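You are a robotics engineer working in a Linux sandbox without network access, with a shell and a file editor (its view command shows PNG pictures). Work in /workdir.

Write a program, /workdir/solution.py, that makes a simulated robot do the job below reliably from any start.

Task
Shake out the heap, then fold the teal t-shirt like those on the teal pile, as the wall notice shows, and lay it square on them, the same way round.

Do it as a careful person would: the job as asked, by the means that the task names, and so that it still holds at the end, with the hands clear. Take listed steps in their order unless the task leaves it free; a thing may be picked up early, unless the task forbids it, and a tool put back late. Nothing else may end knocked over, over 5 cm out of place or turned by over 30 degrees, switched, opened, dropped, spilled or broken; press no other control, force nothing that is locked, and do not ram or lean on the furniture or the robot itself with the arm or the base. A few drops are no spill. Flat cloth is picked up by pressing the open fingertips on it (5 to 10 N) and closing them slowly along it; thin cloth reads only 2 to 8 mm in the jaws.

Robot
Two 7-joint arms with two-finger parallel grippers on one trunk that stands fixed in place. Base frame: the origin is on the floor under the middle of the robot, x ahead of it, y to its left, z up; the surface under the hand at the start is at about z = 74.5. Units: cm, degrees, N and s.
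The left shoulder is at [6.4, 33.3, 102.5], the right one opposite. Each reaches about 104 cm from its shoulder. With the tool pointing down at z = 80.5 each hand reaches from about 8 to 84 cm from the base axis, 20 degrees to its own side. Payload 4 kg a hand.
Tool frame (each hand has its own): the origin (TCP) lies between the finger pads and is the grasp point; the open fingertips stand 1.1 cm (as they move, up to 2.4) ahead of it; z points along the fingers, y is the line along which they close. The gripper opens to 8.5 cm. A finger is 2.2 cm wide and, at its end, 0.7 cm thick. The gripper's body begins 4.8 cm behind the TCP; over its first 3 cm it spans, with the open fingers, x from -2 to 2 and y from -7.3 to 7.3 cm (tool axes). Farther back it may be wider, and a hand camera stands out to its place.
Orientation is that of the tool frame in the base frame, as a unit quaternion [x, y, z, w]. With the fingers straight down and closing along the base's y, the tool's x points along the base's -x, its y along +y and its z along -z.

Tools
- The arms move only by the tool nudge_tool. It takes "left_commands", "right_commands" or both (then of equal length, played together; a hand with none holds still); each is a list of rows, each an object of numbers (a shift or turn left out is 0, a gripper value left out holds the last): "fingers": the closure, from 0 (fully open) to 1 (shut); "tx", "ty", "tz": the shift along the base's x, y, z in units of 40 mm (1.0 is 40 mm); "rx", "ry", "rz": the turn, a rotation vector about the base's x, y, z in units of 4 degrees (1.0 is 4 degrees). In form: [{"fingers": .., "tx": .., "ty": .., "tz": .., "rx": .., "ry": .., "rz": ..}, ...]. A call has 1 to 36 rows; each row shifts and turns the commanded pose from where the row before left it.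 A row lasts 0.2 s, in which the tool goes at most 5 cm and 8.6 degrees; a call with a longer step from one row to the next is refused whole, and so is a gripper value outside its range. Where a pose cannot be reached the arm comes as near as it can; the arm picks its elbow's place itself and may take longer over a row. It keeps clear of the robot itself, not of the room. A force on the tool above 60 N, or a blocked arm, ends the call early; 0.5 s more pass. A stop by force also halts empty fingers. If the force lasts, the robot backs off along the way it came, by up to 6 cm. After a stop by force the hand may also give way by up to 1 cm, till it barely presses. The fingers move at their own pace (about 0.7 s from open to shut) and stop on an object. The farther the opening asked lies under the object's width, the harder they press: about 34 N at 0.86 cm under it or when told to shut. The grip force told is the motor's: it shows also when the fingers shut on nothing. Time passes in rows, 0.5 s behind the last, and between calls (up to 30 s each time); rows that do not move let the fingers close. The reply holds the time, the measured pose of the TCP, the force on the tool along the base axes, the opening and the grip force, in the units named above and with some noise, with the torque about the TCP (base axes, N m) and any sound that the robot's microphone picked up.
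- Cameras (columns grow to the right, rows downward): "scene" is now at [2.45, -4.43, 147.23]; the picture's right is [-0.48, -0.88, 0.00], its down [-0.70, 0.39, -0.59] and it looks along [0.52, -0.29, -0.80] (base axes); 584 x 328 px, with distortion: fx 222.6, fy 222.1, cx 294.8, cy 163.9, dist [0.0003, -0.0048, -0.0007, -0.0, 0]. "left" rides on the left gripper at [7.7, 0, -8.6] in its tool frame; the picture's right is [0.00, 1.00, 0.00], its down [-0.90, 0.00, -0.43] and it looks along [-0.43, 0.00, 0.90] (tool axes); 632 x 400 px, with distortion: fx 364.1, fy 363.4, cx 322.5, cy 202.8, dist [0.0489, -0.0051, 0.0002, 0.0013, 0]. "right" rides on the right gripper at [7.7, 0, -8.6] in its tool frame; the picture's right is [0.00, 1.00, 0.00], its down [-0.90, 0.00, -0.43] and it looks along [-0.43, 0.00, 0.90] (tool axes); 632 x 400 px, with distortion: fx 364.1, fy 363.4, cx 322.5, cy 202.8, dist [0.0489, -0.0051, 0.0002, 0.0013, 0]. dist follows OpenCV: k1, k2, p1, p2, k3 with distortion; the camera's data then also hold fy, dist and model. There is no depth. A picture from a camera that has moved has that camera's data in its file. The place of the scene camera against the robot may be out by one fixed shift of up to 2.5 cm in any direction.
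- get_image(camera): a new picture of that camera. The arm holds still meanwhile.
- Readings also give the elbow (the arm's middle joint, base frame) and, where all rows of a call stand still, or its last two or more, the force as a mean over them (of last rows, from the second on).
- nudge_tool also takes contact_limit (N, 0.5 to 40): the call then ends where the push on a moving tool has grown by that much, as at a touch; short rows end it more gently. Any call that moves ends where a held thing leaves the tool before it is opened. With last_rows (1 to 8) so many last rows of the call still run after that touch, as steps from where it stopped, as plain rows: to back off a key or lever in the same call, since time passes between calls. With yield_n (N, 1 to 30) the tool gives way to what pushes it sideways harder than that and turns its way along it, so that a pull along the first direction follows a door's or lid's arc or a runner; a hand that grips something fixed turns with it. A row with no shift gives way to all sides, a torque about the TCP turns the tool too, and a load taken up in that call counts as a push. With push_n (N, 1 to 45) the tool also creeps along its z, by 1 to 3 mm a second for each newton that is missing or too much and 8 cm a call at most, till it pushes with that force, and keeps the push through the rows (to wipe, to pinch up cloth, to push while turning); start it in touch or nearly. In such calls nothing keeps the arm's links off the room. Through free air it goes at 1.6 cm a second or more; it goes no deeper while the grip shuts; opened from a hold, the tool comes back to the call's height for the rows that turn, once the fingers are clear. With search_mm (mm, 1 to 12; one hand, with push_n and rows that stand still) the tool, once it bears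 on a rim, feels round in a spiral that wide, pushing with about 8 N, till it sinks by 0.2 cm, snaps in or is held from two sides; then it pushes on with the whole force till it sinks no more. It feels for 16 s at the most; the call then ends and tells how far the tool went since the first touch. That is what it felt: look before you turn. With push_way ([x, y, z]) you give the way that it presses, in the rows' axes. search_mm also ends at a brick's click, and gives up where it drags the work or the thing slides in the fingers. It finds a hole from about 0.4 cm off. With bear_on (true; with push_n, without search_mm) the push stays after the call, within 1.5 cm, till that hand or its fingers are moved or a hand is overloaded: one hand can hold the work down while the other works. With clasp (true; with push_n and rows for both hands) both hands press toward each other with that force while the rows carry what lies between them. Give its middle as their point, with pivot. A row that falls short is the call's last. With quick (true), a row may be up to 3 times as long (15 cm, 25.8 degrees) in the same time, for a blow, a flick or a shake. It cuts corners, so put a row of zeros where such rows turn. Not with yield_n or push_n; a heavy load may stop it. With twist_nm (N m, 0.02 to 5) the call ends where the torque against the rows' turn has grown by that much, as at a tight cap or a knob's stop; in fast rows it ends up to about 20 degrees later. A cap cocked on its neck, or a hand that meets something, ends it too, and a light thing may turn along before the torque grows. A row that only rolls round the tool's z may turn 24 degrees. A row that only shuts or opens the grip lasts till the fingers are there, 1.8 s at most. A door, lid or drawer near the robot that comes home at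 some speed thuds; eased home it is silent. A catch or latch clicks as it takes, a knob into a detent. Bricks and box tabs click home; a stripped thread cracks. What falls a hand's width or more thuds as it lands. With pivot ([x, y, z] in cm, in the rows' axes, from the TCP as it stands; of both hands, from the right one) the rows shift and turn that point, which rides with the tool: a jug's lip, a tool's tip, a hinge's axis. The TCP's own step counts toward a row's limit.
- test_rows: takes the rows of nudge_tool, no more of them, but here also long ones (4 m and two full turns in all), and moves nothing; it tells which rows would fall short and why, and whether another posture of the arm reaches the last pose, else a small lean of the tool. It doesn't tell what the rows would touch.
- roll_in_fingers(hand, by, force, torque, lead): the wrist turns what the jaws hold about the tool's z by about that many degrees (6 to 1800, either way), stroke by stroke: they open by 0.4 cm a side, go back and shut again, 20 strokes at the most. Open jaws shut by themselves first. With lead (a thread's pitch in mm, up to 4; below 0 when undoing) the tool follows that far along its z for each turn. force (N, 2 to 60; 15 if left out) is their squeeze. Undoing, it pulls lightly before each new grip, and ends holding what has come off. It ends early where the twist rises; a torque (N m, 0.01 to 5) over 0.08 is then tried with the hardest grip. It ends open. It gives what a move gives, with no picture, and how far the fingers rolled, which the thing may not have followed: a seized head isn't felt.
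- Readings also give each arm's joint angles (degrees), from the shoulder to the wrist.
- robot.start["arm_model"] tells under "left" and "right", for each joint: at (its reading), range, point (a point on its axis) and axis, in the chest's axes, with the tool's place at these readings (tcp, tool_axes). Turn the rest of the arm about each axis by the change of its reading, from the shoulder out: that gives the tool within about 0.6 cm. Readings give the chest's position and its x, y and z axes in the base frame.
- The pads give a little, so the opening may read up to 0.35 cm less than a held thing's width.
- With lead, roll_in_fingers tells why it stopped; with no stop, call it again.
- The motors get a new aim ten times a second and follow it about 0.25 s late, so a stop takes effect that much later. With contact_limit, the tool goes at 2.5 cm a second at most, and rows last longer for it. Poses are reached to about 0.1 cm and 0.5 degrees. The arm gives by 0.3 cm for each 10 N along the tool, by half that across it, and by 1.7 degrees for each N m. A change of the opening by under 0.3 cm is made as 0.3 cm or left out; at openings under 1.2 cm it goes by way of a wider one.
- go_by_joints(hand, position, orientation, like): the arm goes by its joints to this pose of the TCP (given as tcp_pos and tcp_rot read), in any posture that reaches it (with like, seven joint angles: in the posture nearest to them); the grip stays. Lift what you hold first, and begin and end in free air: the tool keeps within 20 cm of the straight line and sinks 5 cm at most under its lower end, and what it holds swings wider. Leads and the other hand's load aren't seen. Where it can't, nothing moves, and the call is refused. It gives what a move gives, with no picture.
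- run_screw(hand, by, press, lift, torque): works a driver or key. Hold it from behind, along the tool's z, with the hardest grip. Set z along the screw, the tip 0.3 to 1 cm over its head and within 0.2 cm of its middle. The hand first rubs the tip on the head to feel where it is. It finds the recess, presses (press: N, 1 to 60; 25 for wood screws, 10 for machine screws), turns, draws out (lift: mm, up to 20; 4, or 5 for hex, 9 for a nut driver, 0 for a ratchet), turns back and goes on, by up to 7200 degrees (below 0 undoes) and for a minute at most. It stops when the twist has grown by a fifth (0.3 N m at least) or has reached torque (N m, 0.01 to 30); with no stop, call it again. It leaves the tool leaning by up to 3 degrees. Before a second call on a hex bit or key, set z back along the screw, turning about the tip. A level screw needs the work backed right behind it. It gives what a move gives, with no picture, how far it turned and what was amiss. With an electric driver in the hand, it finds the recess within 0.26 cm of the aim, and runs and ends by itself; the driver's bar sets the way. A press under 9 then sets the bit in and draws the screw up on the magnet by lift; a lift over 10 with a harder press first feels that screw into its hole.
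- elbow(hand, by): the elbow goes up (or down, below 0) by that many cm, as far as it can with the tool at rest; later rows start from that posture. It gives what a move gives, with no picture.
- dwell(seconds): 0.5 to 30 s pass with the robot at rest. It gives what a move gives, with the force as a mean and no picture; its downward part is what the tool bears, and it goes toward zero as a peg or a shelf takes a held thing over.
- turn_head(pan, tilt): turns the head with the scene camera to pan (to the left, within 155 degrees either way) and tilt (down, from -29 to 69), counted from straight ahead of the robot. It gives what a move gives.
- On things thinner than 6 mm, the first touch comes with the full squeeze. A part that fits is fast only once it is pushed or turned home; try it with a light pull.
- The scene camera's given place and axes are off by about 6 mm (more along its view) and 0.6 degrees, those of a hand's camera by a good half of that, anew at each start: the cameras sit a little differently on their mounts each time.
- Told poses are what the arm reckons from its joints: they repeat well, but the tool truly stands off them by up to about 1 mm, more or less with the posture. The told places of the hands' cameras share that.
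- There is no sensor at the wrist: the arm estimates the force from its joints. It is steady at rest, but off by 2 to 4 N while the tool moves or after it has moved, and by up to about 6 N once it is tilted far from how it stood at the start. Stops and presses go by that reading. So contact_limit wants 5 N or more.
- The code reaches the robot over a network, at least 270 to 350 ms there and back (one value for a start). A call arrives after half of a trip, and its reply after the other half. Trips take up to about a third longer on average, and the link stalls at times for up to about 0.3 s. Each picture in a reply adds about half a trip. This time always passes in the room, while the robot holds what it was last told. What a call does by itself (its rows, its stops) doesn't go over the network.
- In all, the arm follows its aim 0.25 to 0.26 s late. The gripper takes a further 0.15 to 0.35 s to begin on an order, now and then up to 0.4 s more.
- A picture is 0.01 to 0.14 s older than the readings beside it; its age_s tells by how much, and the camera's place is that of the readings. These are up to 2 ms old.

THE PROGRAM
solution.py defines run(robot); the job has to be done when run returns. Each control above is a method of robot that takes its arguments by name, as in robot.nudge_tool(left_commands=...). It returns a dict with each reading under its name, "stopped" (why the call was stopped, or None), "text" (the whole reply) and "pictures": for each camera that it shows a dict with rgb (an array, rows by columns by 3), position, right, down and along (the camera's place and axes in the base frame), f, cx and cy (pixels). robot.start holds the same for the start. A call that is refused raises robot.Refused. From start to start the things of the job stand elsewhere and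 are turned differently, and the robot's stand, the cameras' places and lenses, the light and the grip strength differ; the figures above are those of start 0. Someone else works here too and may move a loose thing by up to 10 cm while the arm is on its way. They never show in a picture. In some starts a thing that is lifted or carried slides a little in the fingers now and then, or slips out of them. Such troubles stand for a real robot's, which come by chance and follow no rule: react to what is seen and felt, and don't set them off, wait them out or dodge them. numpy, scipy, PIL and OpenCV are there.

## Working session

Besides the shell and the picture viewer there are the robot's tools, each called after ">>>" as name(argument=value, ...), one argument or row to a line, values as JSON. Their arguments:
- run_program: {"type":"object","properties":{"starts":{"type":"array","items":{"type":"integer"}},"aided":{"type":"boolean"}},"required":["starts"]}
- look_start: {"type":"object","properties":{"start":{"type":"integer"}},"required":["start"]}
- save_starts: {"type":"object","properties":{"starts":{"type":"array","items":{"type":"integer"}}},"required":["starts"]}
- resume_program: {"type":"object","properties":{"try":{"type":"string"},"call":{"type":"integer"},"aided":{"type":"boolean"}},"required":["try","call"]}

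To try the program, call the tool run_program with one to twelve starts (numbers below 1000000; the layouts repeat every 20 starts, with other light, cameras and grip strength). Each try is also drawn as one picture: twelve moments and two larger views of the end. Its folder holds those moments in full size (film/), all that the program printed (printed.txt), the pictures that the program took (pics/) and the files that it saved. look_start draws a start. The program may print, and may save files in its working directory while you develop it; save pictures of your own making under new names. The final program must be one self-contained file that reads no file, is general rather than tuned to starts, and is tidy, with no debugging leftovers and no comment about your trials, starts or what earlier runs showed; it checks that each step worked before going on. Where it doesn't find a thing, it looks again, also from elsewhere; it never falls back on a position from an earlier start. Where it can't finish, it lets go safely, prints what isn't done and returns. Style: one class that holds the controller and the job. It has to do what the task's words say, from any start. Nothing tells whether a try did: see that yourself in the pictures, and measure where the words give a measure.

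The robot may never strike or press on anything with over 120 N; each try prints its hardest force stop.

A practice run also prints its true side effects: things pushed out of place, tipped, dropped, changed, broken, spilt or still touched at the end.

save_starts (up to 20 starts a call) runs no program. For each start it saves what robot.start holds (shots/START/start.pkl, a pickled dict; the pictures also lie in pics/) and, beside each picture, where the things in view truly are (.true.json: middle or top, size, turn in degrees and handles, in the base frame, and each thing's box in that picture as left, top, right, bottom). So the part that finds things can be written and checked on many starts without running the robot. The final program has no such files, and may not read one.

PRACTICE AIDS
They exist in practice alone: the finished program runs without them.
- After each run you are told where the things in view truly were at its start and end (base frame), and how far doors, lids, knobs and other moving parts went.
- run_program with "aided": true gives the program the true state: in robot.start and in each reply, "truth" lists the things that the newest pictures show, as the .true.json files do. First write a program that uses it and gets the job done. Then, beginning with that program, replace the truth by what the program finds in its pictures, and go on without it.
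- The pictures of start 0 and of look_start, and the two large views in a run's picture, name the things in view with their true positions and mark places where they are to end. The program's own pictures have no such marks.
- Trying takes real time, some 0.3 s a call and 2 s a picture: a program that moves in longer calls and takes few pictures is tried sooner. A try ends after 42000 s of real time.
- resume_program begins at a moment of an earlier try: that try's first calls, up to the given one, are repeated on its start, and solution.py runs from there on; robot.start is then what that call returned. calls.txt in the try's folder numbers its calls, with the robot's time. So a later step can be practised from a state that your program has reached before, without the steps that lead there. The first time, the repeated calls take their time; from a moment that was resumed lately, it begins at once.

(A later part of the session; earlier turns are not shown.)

```bash
cd /workdir/dev; cat src/e_pile.py src/f_stack.py src/g_job.py src/z_run.py; cat hooks.py x28.py build.sh sub.py
```

```text
    # ------------------------------------------------------------ the pile

    def find_pile(self, near):
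        """Look at the pile from right above it, and note its frame."""
        half = np.array([WIDTH, LENGTH]) / 2
        shape = outline(half * [(-1, .75), (-1, -1), (1, -1), (1, .75)])
        for _ in range(4):
            cloth = patch(self.look(near, PILE_TOP - .6), near, least=300)
            if cloth is None:
                near = np.array([(near[0] + 30) % 90, 78.])
                continue
            frame, share = fit(cloth, shape, [np.r_[at, turn] for at in (cloth.points.mean(0), near)
                                              for turn in range(-30, 31, 15)])
            if share > .6 and np.linalg.norm(frame[:2] - near) < 9:
                self.pile = frame
                return frame
            near = frame[:2]
        raise RuntimeError("the pile is not in view")

    def push_pile(self, goal):
        """Slide the pile along one arc to a frame, with both open fingertips against a long side."""
        start = self.pile
        turn, chord = goal[2] - start[2], goal[:2] - start[:2]
        way = within(np.r_[0, 0, start[2] + turn / 2], chord)
        side = -np.sign(way[0])
        offset = np.clip((side * WIDTH / 2 * way[1] - 300 * np.radians(turn)) / way[0], -11, 11)
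        frames = [np.r_[start[:2] + share * place([0, 0, turn * (share - 1) / 2], chord), start[2] + turn * share]
                  for share in np.linspace(0, 1, 7)]

        def against(frame, clear):
            at = place(frame, [side * (WIDTH / 2 + 1.1 + clear), offset])
            return stance(R, at, frame[2] + 90, OPEN, .5, pitch=0 if side > 0 else 20, heading=0, firm=True)

        ready = against(start, 3.5)
        self.go({R: [shifted(ready, up=16), ready]}, gaps={R: OPEN})
        self.go({R: against(start, -1)}, step=1.2)
        self.go({R: [against(frame, 0) for frame in frames[1:]]}, step=3)
        self.go({R: against(goal, 3.5)}, step=2)
        self.play()

    def move_pile(self, goal, tolerance):
        """Push the pile until it lies this near to a frame."""
        for _ in range(3):
            self.push_pile(goal)
            miss = within(goal, self.find_pile(goal[:2])[:2])
            if abs(miss[0]) < tolerance:
                return
        raise RuntimeError("the pile did not go where it was pushed")

    # ------------------------------------------------------------ turning over onto the pile

    def find_package(self, near):
        """Look at the folded shirt from above: its frame and size."""
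        frame, size = box(self.shirt_in(self.look(near, 1.0), near))
        if abs(size[0] - WIDTH) > 4.5 or abs(size[1] - LENGTH) > 4.5:
            raise RuntimeError("the folded shirt is not the size of those on the pile")
        return frame, size

    def slide_package(self):
        """Draw the folded shirt to the left under the fingertips of both hands."""
        frame, size = self.find_package(np.array([LAID[0], 66]))
        marks = {L: [5 - size[0] / 2, 4.5 - size[1] / 2], R: [6.5 - size[0] / 2, 24 - size[1] / 2]}
        starts, ends = ({hand: stance(hand, place(f, mark), f[2], 2, .6, pitch=18)
                         for hand, mark in marks.items()} for f in (frame, PACKAGE))
        self.go({hand: [shifted(p, up=10), shifted(p, up=3)] for hand, p in starts.items()}, gaps={L: 2, R: 2})
        self.go(starts, step=1.5)
        self.play()
        self.bear(starts, 8)
        self.go({hand: shifted(p, up=self.poses[hand][2] - starts[hand][2]) for hand, p in ends.items()}, step=3)
        self.go({hand: shifted(p, up=8) for hand, p in ends.items()})

    def fetch_pile(self):
        """Slide the pile up beside the folded shirt, where both hands reach it."""
        frame, size = self.package = self.find_package(PACKAGE[:2])
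        self.home = self.find_pile(self.pile[:2])
        for room, tolerance in ((9, 5), (3, 1)):
            goal = place(frame, [(size[0] + WIDTH) / 2 + room, LANDING[1]])
            self.move_pile(np.r_[goal, frame[2] + LANDING[2]], tolerance)

    def turn_over(self):
        """Take the left edge with both hands and roll the shirt over, low, onto the pile.

        The hands turn with the cloth, as far as the arms allow, so that its halves keep together.
        """
        frame, size = self.package
        cloth = self.shirt_in(self.look(frame[:2], 1.0), frame[:2])
        grips = {}
        for hand, inside, inward in ((L, [8, 8 if FLIP_CORNER else 4] - size / 2, FLIP_CORNER), (R, [0, FLIP_FAR - size[1] / 2], 0)):
            inward += frame[2]
            edge = edge_along(cloth, place(frame, inside), inward + 180, 22)
            if edge is None:
                raise RuntimeError("the folded shirt's edge is not in view")
            grips[hand] = dict(at=edge + 2.35 * unit(inward), closing=inward, gap=5.5, firm=True, heading=inward + 90,
                               **(dict(scoop=22, pitch=10) if hand == L and FLIP_CORNER else dict(scoop=18, pitch=25)))
        self.pinch(grips, force=12, rise=1.5)
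        self.stacked = True
        turn = self.pile[2] - LANDING[2]
        mirror = np.r_[self.pile[:2] - place([0, 0, turn], LANDING[:2]), turn]
        paths = {L: [], R: []}
        for hand in paths:
            start = self.poses[hand]
            end = place(mirror, within(frame, grips[hand]["at"]) * [-1, 1])
            for share, height, turned in zip((.1, .27, .6, .82, 1), (.6 * FLIP_TOP, .92 * FLIP_TOP, FLIP_TOP, FLIP_TOP, FLIP_HEIGHT), FLIP_TIMING):
                tips = np.r_[start[:2] + share * (end - start[:2]), height]
                if hand == L:
                    lean = start[3:5] + share * ((22, 24) - start[3:5])
                    paths[L].append(np.r_[tips, lean, start[5] - FLIP_ROLL * share ** .8])
                else:
                    over = Rotation.from_rotvec(np.r_[unit(turn + 90), 0] * FLIP_TURN * turned, degrees=True)
                    paths[R].append(pose_from(tips, over.as_matrix() @ attitude(start), start[5]))
        self.go(paths, step=4)
        self.creep({L: FLIP_OPEN, R: FLIP_OPEN}, 4, .15 * unit(turn), .02)
        self.go({hand: shifted(self.poses[hand], (FLIP_STROKE - (hand == L)) * unit(turn - .5 * FLIP_CORNER * (hand == L))) for hand in paths}, step=2)
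        self.go({hand: shifted(self.poses[hand], up=7) for hand in paths})

    def check_stack(self):
        """See that the shirt lies face up and square on the pile."""
        self.look(self.pile[:2], PILE_TOP + 1)

    def return_pile(self):
        """Slide the pile back to where it stood."""
        if self.home is not None:
            self.find_pile(self.pile[:2])
            self.move_pile(self.home, 1.5)
            self.home = None

    # ------------------------------------------------------------ the job

    def let_go(self):
        """Put down on the table what a hand still holds, and lift both hands clear."""
        self.rows = []
        for hand in (L, R):
            self.resync(hand)
        carrier = next((hand for hand in (R, L) if self.holds(hand) and self.poses[hand][2] > 12), None)
        free = [hand for hand in (L, R) if hand != carrier]
        self.creep({hand: max(self.gap(hand), 4.5) for hand in free}, 5)
        self.go({hand: shifted(self.poses[hand], up=max(0, 12 - self.poses[hand][2])) for hand in free})
        if carrier != L:
            self.go({L: self.aside()})
        self.play()
        if carrier:
            here = self.poses[carrier]
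            spot = np.clip(here[:2], (-32, 62), (25 if self.home is None else -26, 72))
            self.go({carrier: [pose(spot, max(here[2], 25), 100, 30), pose(spot, 7, 100, 20)]})
            self.release([carrier], 90, gap=5)
            self.play()
            self.end = spot

    def clear_pile(self):
        """Take the shirt off the pile again, if it lies there."""
        if not self.stacked:
            return
        cloth = patch(self.look(self.pile[:2] - (8, 0), 2), self.pile[:2], least=300)
        if cloth is None:
            raise RuntimeError("the pile is not in view")
        beyond = (np.abs(within(self.pile, cloth.rim)) - (WIDTH / 2, LENGTH / 2)).max(1) * (cloth.rim[:, 1] > NEAR_EDGE + 2)
        if beyond.max() > 8:
            tip = cloth.rim[np.argmax(beyond)]
            grip = dict(at=tip - 3 * unit(outward(cloth, tip)), closing=outward(cloth, tip) + 90, height=.4)
        else:
            grip = dict(at=place(self.pile, [-8, 12]), closing=self.pile[2], height=PILE_TOP + .6)
        self.stacked = False
        self.pinch({R: dict(grip, gap=6)})
        self.go({R: [shifted(self.poses[R], up=25), pose((-34, 70), 70, 130, 75)]})
        self.play()
        self.let_go()

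    def attempt(self, *steps):
        """Take these steps in turn. Returns what went wrong, with the hands free, or None."""
        try:
            for step in steps:
                step()
            return None
        except (RuntimeError, self.robot.Refused) as error:
            trouble = f"{step.__name__.replace('_', ' ')}: {error}"
        for _ in range(2):
            try:
                self.let_go()
                break
            except (RuntimeError, self.robot.Refused):
                continue
        return trouble

    def locate_pile(self):
        self.find_pile(np.array([60, 77.]) if self.pile is None else self.pile[:2])

    def work(self):
        """Do the job, beginning anew from the heap where a step goes wrong."""
        for _ in range(ATTEMPTS):
            trouble = self.attempt(
                self.clear_pile, self.return_pile, self.locate_pile,
                self.hang_and_shake, self.spread_by_the_ends, self.lay_by_a_side,
                self.fold_sides, self.fold_hem,
                self.slide_package, self.fetch_pile, self.turn_over, self.check_stack)
            if trouble is None:
                break
            print(f"A step went wrong ({trouble}).")
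        else:
            print("Not done: the shirt does not lie neatly folded on the pile.")
        if self.attempt(self.return_pile) and self.attempt(self.return_pile):
            print("Not done: the pile is not back in its place.")


def run(robot):
    ShirtFolder(robot).work()


# ---- dev hooks
import json, os, sys, time
np.set_printoptions(precision=1, suppress=True, linewidth=190)
DRY = bool(os.environ.get('DRY'))
def start_no():
    try: return int(os.getcwd().split('start')[-1])
    except Exception: return int(os.environ.get('START', 0))
def tt(p): return (np.asarray(p, float) - ORIGIN) @ AXES.T
class Spy:
    def __init__(s, r):
        s.r = r; s.start = r.start; s.Refused = r.Refused; s.t0 = time.time(); s.out = sys.stdout if DRY else open('log.txt', 'w'); s.n = 0; s.last = r.start; s.slabs = None; s.shirt = None; s.prev = ''; s.limit = None
        s.log('begin', time.strftime('%H:%M:%S'))
    def log(s, *a): s.out.write(' '.join(map(str, a)) + '\n'); s.out.flush()
    def who(s):
        f = sys._getframe(2); o = []
        while f:
            if f.f_code.co_name not in ('play', 'view', 'run', 'dev', '<module>', 'f', 'work') and 'self' in f.f_locals and isinstance(f.f_locals['self'], ShirtFolder): o.append(f.f_code.co_name)
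            f = f.f_back
        return '<'.join(o[:2])
    def nudge_tool(s, **k):
        if s.limit and time.time() > s.limit: raise KeyboardInterrupt
        r = s.last = s.r.nudge_tool(**k); s.n += 1; o = f"#{s.n}[{r['t']:.1f}|{time.time()-s.t0:.0f}] {s.who()}({len(k.get('left_commands') or k.get('right_commands'))})"
        for h in (L, R):
            if h + '_commands' in k:
                p = tt(np.array(r[h+'_tcp_pos']) + 2.4 * Rotation.from_quat(r[h+'_tcp_rot']).as_matrix()[:, 2])
                o += f" {h[0].upper()}{p} F{(AXES@r[h+'_ft_force']).round().astype(int)} g{r[h+'_finger_gap']:.2f}" + (f" q{','.join(str(round(x)) for x in r[h+'_joint angles'])}" if DRY or r['stopped'] or len(k.get(h+'_commands')) > 9 else '')
        for l in r['text'].split('\n'):
            if l and not l.startswith(('t:', 'left_', 'right_', 'chest', 'head pan', 'stops so far', 'taken')) and 'allow a turn' not in l: o += '\n   ! ' + l[:200]
        s.log(o); return r
    def get_image(s, camera):
        r = s.r.get_image(camera=camera); s.n += 1; tr = r.get('truth'); o = ''; sl = []
        for t in (tr['things'] if isinstance(tr, dict) else tr or []):
            if 'own_corners' in t: s.shirt = t; o += f" shirt {tt(t['own_corners']).round(1).tolist()} neck {tt(t['neck'])} open {t['lies_open']} top {t['top_z']-74.5:.1f}"
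            elif 'folded' in t['name']: sl.append(np.r_[tt(t['centre']), t['yaw'] + 135])
        if sl: s.slabs = sorted(sl, key=lambda x: -x[2]); o += ' pile ' + ' '.join(str(x[[0, 1, 3]]) for x in s.slabs)
        s.log(f'#{s.n} pic {camera}' + (o if o != s.prev else '')); s.prev = o; return r
    def turn_head(s, **k): s.n += 1; s.last = s.r.turn_head(**k); return s.last
    def elbow(s, **k):
        s.n += 1; s.last = r = s.r.elbow(**k); s.log(f"#{s.n}[{r['t']:.1f}] elbow {k} q{np.round(r[k['hand']+'_joint angles'])} {r['stopped']}"); return r
    def go_by_joints(s, **k):
        s.n += 1; s.last = r = s.r.go_by_joints(**k); s.log(f"#{s.n}[{r['t']:.1f}] joints {k['hand']} like{np.round(k['like'])} q{np.round(r[k['hand']+'_joint angles'])} {r['stopped']}"); return r
    def dwell(s, **k): s.n += 1; s.last = s.r.dwell(**k); return s.last
def dev(robot, f, minutes=None):
    spy = Spy(robot); c = ShirtFolder(spy); c.log = spy.log; g = globals(); g['print'] = spy.log
    if minutes: spy.limit = time.time() + 60 * minutes
    for name in ('fit', 'box', 'fold_line'):
        def wrap(fn=g[name], name=name):
            def w(*a, **k):
                r = fn(*a, **k); spy.log('  ', name, sys._getframe(1).f_code.co_name, r[0], np.round(r[1], 2).tolist()); return r
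            return w
        g[name] = wrap()
    try: f(c)
    except RuntimeError as e: spy.log('ERROR', e)
    except KeyboardInterrupt: spy.log('LATE')
    finally: json.dump({k: np.asarray(v).tolist() for k, v in spy.last.items() if 'joint angles' in k or 'gap' in k}, open('end.json', 'w'))
k=start_no()%20; V={}
ATTEMPTS=2
if k%4==1: V.update(FLIP_TOP=14)
if k%4==2: V.update(FLIP_ROLL=50,FLIP_HEIGHT=6,FLIP_TIMING=(.15,.45,.8,1,1))
if k%4==3: V.update(FLIP_CORNER=0,FLIP_ROLL=0)
if k%3==1: V.update(TIP_BITE=2.5)
if k%3==2: V.update(SIDE_Z=(1.6,2.4),SIDE_OPEN=1.6)
globals().update(V)
def old_like(c,span):
    c.go(abreast([pose((-33,50),22,90,35),pose((-40,52),59,95,55)],[pose((-16,0),27,90,50),pose((-34,0),69,116,80)],span)); c.creep({L:0,R:0},2)
    c.go(abreast([pose((-33,55),50,92,50),pose((9,55.5),10,60,30,70),pose((16,55.5),4,52,30,65)],[pose((-24,0),57,110,70),pose((22,0),11,86,26),pose((29,0),4,82,22)],span)); c.release((L,R),0,gap=4.5)
def peek(c):
    if k%2: c.lay_to_the_right=lambda span:old_like(c,span)
    pinch,creep=c.pinch,c.creep
    def p(grips,**k):
        c.log('   grips',[(h[0],np.round(g['at'],1).tolist(),stance(h,**g)[3:].round().tolist()) for h,g in grips.items()]); pinch(grips,**k)
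        if c.step=='turn_over': c.robot.get_image(camera=L); c.robot.get_image(camera=R)
    def r(gaps,*a,**k):
        if c.step=='turn_over' and gaps.get(L)==FLIP_OPEN: c.play(); c.robot.get_image(camera=L); c.robot.get_image(camera='scene')
        creep(gaps,*a,**k)
    c.pinch,c.creep=p,r
    for s in 'clear_pile return_pile let_go hang_and_shake spread_by_the_ends lay_by_a_side lay_to_the_right find_side fold_left_side fold_right_side fold_hem slide_package fetch_pile turn_over check_stack'.split():
        def w(*a,f=getattr(c,s),s=s):
            c.log('==',s); c.step=s; r=f(*a)
            if s=='find_side': c.log('   side',r.side,'flat',r.flat,'printed',round(r.cloth.printed),'tucked',round(r.tucked,1),'slack',round(r.slack,1))
            if s=='check_stack':
                c.go({R:shifted(c.poses[R],(10,0),-12)}); c.play(); c.robot.get_image(camera=R); c.go({R:shifted(c.poses[R],(-20,0))}); c.play(); c.robot.get_image(camera=R)
            return r
        w.__name__=s; setattr(c,s,w)
def job(c):
    c.log(V); peek(c); c.robot.turn_head(pan=-38,tilt=42); c.work()
def run(robot): dev(robot,job,minutes=165)
#!/bin/sh
# build.sh [experiment]: solution.py = src/* (+ hooks + experiment)
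cd /workdir/dev
if [ -n "$1" ]; then cat src/[a-y]*_*.py hooks.py $1.py > ../solution.py; else cat src/*.py > ../solution.py; fi
def sub(f,a,b):
    f='/workdir/dev/'+f; s=open(f).read(); assert s.count(a)==1,(f,a,s.count(a)); open(f,'w').write(s.replace(a,b))
A,B,C,D1,D2,E_,F,G=('src/'+n for n in 'a_base.py b_ctl.py c_grip.py d1_open.py d2_fold.py e_pile.py f_stack.py g_job.py'.split())
```

```bash
cd /workdir/dev; cat loc.py; cat m5.py m6.py; ls /tmp/rs2 | head -30; nproc
```

```text
"""local robot = mock arms + my cloth model.  S=Sim(srcdir, overrides); S.c = ShirtFolder"""
import sys,os,glob,types,time,pickle
sys.path.insert(0,'/workdir/dev')
import cloth as CL, hands as HS, render as RD, mock as MK
import numpy as np, cv2
from scipy.spatial.transform import Rotation as Rot
np.set_printoptions(precision=1,suppress=True,linewidth=170)
PAT=dict(hem=(25,0),pit=(25.3,40),cuff=(30,38.8),tip=(37,50.5),sh=(22.5,61),neck=(7.5,65.7))
class Robot(MK.Mock):
    def __init__(s,x,n=0,**kw):
        super().__init__(n); s.x=x; s.w=HS.World(H=PAT,**{**dict(Lb=1.55,mu_c=.8,mu_t=.45),**kw}); s.c=s.w.c; s.c.set_pile(65.7,76.2,-4); s.H=dict(zip(('left','right'),s.w.h)); s.film=None; s.verbose=True
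        s.sync()
    def tab(s,p,R): return s.x.AXES@(p-s.x.ORIGIN),s.x.AXES@R
    def sync(s):
        for h in s.arm: s.H[h].p,s.H[h].R=s.tab(*s.arm[h].fk(s.q[h])[:2])
    def rep(s):
        for h in s.arm: s.gap[h]=0 if s.H[h].read<.01 else min(s.H[h].read,.9) if s.H[h].state=='held' else s.H[h].read
        r=super().rep()
        for h in s.arm:
            c,Rm,_,_=s.arm[h].fk(s.q[h]); z=c[2]-74.5+(2.4-s.x.fingertip_retreat(s.gap[h]))*Rm[2,2]-1.1*abs(Rm[2,0])-(s.gap[h]/2+.7)*abs(Rm[2,1]); r[h+'_ft_force']=np.array([0,0,9. if z<1 else 0])
        return r
    def nudge_tool(s,left_commands=None,right_commands=None,quick=False,**kw):
        C={h:r for h,r in (('left',left_commands),('right',right_commands)) if r}; n=len(next(iter(C.values()))); cur={h:s.arm[h].fk(s.q[h])[:2] for h in C}
        for i in range(n):
            for h in C:
                r=C[h][i]; p,R=cur[h]
                cur[h]=p+4*np.array([r[k] for k in('tx','ty','tz')]),Rot.from_rotvec(np.radians(4*np.array([r[k] for k in('rx','ry','rz')]))).as_matrix()@R
                if 'fingers' in r: s.H[h].aim=8.5*(1-r['fingers'])
            s.w.advance(.22,[s.tab(*cur[h]) if h in C else None for h in ('left','right')])
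            if s.film is not None and any(len(h.ids) for h in s.w.h): s.film.append(s.c.X.copy())
        s.w.advance(.6); r=super().nudge_tool(left_commands,right_commands,quick)
        if s.verbose and (r['text'] or s.clear[0]<11): print('  ',r['text'].strip(),'clear',s.clear)
        return r
    def elbow(s,hand,by): return s.rep()
    def get_image(s,camera):
        x=s.x; p=dict(s.start['pictures'][camera]); c,Rm,_,_=s.arm[camera].fk(s.q[camera])
        p.update(position=c+Rm@[7.7,0,-8.6],right=Rm@[0,1,0],down=Rm@[-.903,0,-.43],along=Rm@[-.43,0,.903])
        im=np.full(p['rgb'].shape,(150,160,158),np.uint8); Hh,W=im.shape[:2]
        poly=x.place(s.c.pile,np.array([(-1,-1),(1,-1),(1,1),(-1,1)])*[14.3,18.3]); P=x.outline(np.r_[poly,poly[:1]])[0]
        cv2.fillPoly(im,[(np.stack(x.project(p,np.c_[P,0*P[:,0]+3.3]),1).clip(-3e3,3e3)*8).astype(np.int32)],(40,110,115),shift=3)
        X=s.c.X.astype(float); al=x.AXES@p['along']; z=(X-x.AXES@(p['position']-x.ORIGIN))@al
        tid,B,D=RD.raster(np.stack(x.project(p,X),1),z,s.c.T,W,Hh); m=tid>=0; im=im.reshape(-1,3); im[m]=RD.cloth_pixels(s.c,X,tid[m],B[m],al).clip(0,255)
        p['rgb']=im.reshape(Hh,W,3); return {'pictures':{camera:p}}
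class Sim:
    def __init__(s,src='src',over={},n=0,extra='',**kw):
        s.x=x=types.ModuleType('x'); exec(''.join(open(f).read() for f in sorted(glob.glob(f'/workdir/dev/{src}/[a-y]*_*.py')))+extra,x.__dict__); x.__dict__.update(over)
        s.r=Robot(x,n,**kw); s.cl=s.r.c; s.f=x.ShirtFolder(s.r); s.f.pile=np.array(s.cl.pile,float); s.ims=[]
    def flat(s,u,v,turn,up=False):
        m=s.x.place([u,v,turn],[0,32]); s.cl.flat(*m,turn+90,up); s.r.w.advance(.4)
    def snap(s,tag='',box=(-50,40,40,122),sc=3.6,el=90,X=None):
        im=np.ascontiguousarray(RD.view(s.cl,X,box=box,s=sc,el=el)); cv2.putText(im,f'{tag} {(s.cl.X if X is None else X)[:,2].max():.1f}',(3,12),0,.4,(0,0,255),1)
        for u in range(-40,41,10): cv2.line(im,(int((u-box[0])*sc),im.shape[0]-8),(int((u-box[0])*sc),im.shape[0]),(0,0,0))
        s.ims.append(im); return im
    def do(s,*steps,snap=True):
        for st in steps:
            t=time.time(); getattr(s.f,st)(); s.f.play(); print(st,f'{time.time()-t:.0f}s',flush=True)
            if snap: s.snap(st)
    def at(s,*P): return np.array([s.r.w.at(*p) for p in P])
    def save(s,k): pickle.dump((s.cl.X.copy(),s.cl.pile),open(f'/tmp/{k}.pkl','wb'))
    def load(s,k):
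        X,p=pickle.load(open(f'/tmp/{k}.pkl','rb')); s.put(X); s.cl.set_pile(*p); s.f.pile=np.array(p,float)
    def put(s,X):
        for h in s.r.w.h: h.drop()
        s.cl.x[:,:s.cl.n]=X.T; s.cl.v[:]=0; s.cl.stamp+=5; s.cl.still=0; s.r.w.advance(.1)
    def side(s,tag='',X=None):
        """view from the left (v to the right), for hanging shapes"""
        X=np.array(s.cl.X if X is None else X,float); Y=np.c_[X[:,1]-80,X[:,2]+45,-X[:,0]+60]; p=s.cl.pile; s.cl.pile=(300,0,0); im=s.snap(tag,X=Y); s.cl.pile=p; return im
def branch(S,jobs,par=1):
    """run each job (callable) in a forked copy; gather the images"""
    out=[]; tag=os.getpid()
    for a in range(0,len(jobs),par):
        ps=[]
        for i in range(a,min(a+par,len(jobs))):
            sys.stdout.flush(); p=os.fork()
            if not p:
                S.ims=[]
                try: jobs[i]()
                except Exception as e: print('ERR',i,repr(e)); S.ims+=[np.zeros((20,20,3),np.uint8)]*2
                pickle.dump(S.ims,open(f'/tmp/br{tag}_{i}.pkl','wb')); sys.stdout.flush(); os._exit(0)
            ps.append(p)
        for p in ps: os.waitpid(p,0)
    for i in range(len(jobs)): out+=pickle.load(open(f'/tmp/br{tag}_{i}.pkl','rb'))
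    return out
from fl3 import *
import glob
S={k:setup(k) for k in (1,)}[1]; x=S.x; T=S.cl.T; M=S.cl.M
def metrics(X,pile,base=3.9):
    P=x.within(np.array(pile[:3],float),X[:,:2].astype(float)); (cx,cy),(w,h),an=cv2.minAreaRect(P.astype(np.float32))
    while an>45: an-=90; w,h=h,w
    tid,B,D=RD.raster(np.c_[(P[:,0]+30)*2,(30-P[:,1])*2],250-X[:,2],T,120,120); H=(250-D-base)[tid>=0]
    Q=x.within([cx,cy,an],P); n=lambda a,b:Q[S.cl.near(a,b)]
    return dict(w=w,h=h,cx=cx,cy=cy,an=an,fill=len(H)/4/w/h,neck=n(0,64)[0],shear=n(0,64)[0]-n(0,0)[0],med=np.median(H),p95=np.percentile(H,95),mx=H.max())
rows=[]
for f in sorted(glob.glob('/tmp/rs/*.pkl')):
    p,X,pile,ims=pickle.load(open(f,'rb'))
    rows.append((os.path.basename(f)[:-4],p,metrics(X,pile)))
pickle.dump(rows,open('/tmp/rows.pkl','wb'))
K=list(rows[0][1]); A=np.array([[r[1][k] for k in K]+[int(r[0][0])] for r in rows]); K.append('cfg'); Z=(A-A.mean(0))/(A.max(0)-A.min(0))
print(len(rows),'      '+' '.join(f'{k:>6s}' for k in K))
for m in rows[0][2]:
    y=np.array([r[2][m] for r in rows]); c=np.linalg.lstsq(np.c_[Z,0*y+1],y,rcond=None)[0]; res=y-np.c_[Z,0*y+1]@c
    print(f'{m:6s}{c[-1]:6.2f} '+' '.join(f'{v:6.2f}' for v in c[:-1]),f' sd {y.std():.2f} res {res.std():.2f}')
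"""random design over the flip's parameters"""
from fl3 import *
import json
k=int(sys.argv[1]); rng=np.random.default_rng(k+10); t0=time.time(); th=.2
def roll(a,z,at,R0):
    s=a-at; arc=np.pi*R0*.92; t=np.clip(s/arc,0,1)*np.pi; r=R0-z; e=np.maximum(s-arc,0)
    return np.where(s>0,at+r*np.sin(t)-e,a),np.where(s>0,R0-r*np.cos(t),z)
def make(skew,narrow):
    S=Sim(mu_t=.6,mu_c=.8,th=th,**CFG[k]); x=S.x; M=S.cl.M; W=S.r.w; S.cl.set_pile(300,0,0)
    def settle(X,T): S.put(X); S.cl.still=0; W.advance(T); return S.cl.X.astype(float)
    a,y,z=-M[:,0],M[:,1]+52,th*1.1-M[:,2]*th*.55
    a,z=roll(-a,z,11.2-narrow/2,2.3); X=settle(np.c_[-a,y,z],.7)
    a,z=roll(X[:,0],X[:,2],10.6-narrow/2,2.8); X=settle(np.c_[a,X[:,1],z],.9)
    y0=X[:,1]-52; y,z=roll(-y0,X[:,2],-32.9,X[:,2].max()+1.3); y=-y
    X=settle(np.c_[X[:,0]+skew*np.clip((29-y0)/29,0,1),y+30,z],1.2); m=M[:,1]>35; P=X[:,:2]-[(X[m,0].max()+X[m,0].min())/2,(X[:,1].max()+X[:,1].min())/2]
    settle(np.c_[x.place(F,P),X[:,2]],.4); return S
os.makedirs('/tmp/rs2',exist_ok=True); n=0
while time.time()-t0<60*float(sys.argv[2]):
    skew=float(rng.choice([-1,0,1])); S=make(skew,.8)
    for _ in range(4):
        U=rng.uniform; n+=1
        p=dict(skew=skew,top=U(9,12),early=U(.3,1),rr=U(65,90),roll=U(40,100),ang=45,Ry=(24,31.5)[n%2]+U(-.5,.5),end=6,Lx=0,Ry2=0,Lz=0,gap=3,bite=U(1.8,2.6),Lb=U(1.4,2))
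        T=p['top']; rs=np.array((.1,.27,.6,.82,1))*(1-p['early'])+p['early']*np.array((.2,.6,.9,1,1)); a=np.radians(p['ang'])
        j=flip(S,f'{k}_{n}',Lg=(p['Lb']*1.41*np.cos(a),p['Lb']*1.41*np.sin(a),p['ang'],5.2,22,10),Rg=(p['bite'],p['Ry'],0,5.5,14,27),roll=p['roll'],rr=p['rr'],rs=rs,prof=((.1,.6*T),(.27,.92*T),(.6,T),(.82,max(T,8)),(1,p['end'])),Lend=(p['Lx'],0),Rend=(0,p['Ry2']),gap=p['gap'],lean=(22,24),Lz=p['Lz'],w=27.8)
        def g():
            j(); pickle.dump((p,S.cl.X.copy(),S.cl.pile,S.ims),open(f'/tmp/rs2/{k}_{n}.pkl','wb'))
        run(S,[g],f'x{k}',2,110)
1_1.pkl
1_10.pkl
1_11.pkl
1_12.pkl
1_13.pkl
1_14.pkl
1_15.pkl
1_16.pkl
1_17.pkl
1_18.pkl
1_19.pkl
1_2.pkl
1_20.pkl
1_3.pkl
1_4.pkl
1_5.pkl
1_6.pkl
1_7.pkl
1_8.pkl
1_9.pkl
2_1.pkl
2_10.pkl
2_11.pkl
2_12.pkl
2_13.pkl
2_14.pkl
2_15.pkl
2_16.pkl
2_2.pkl
2_3.pkl
2
```

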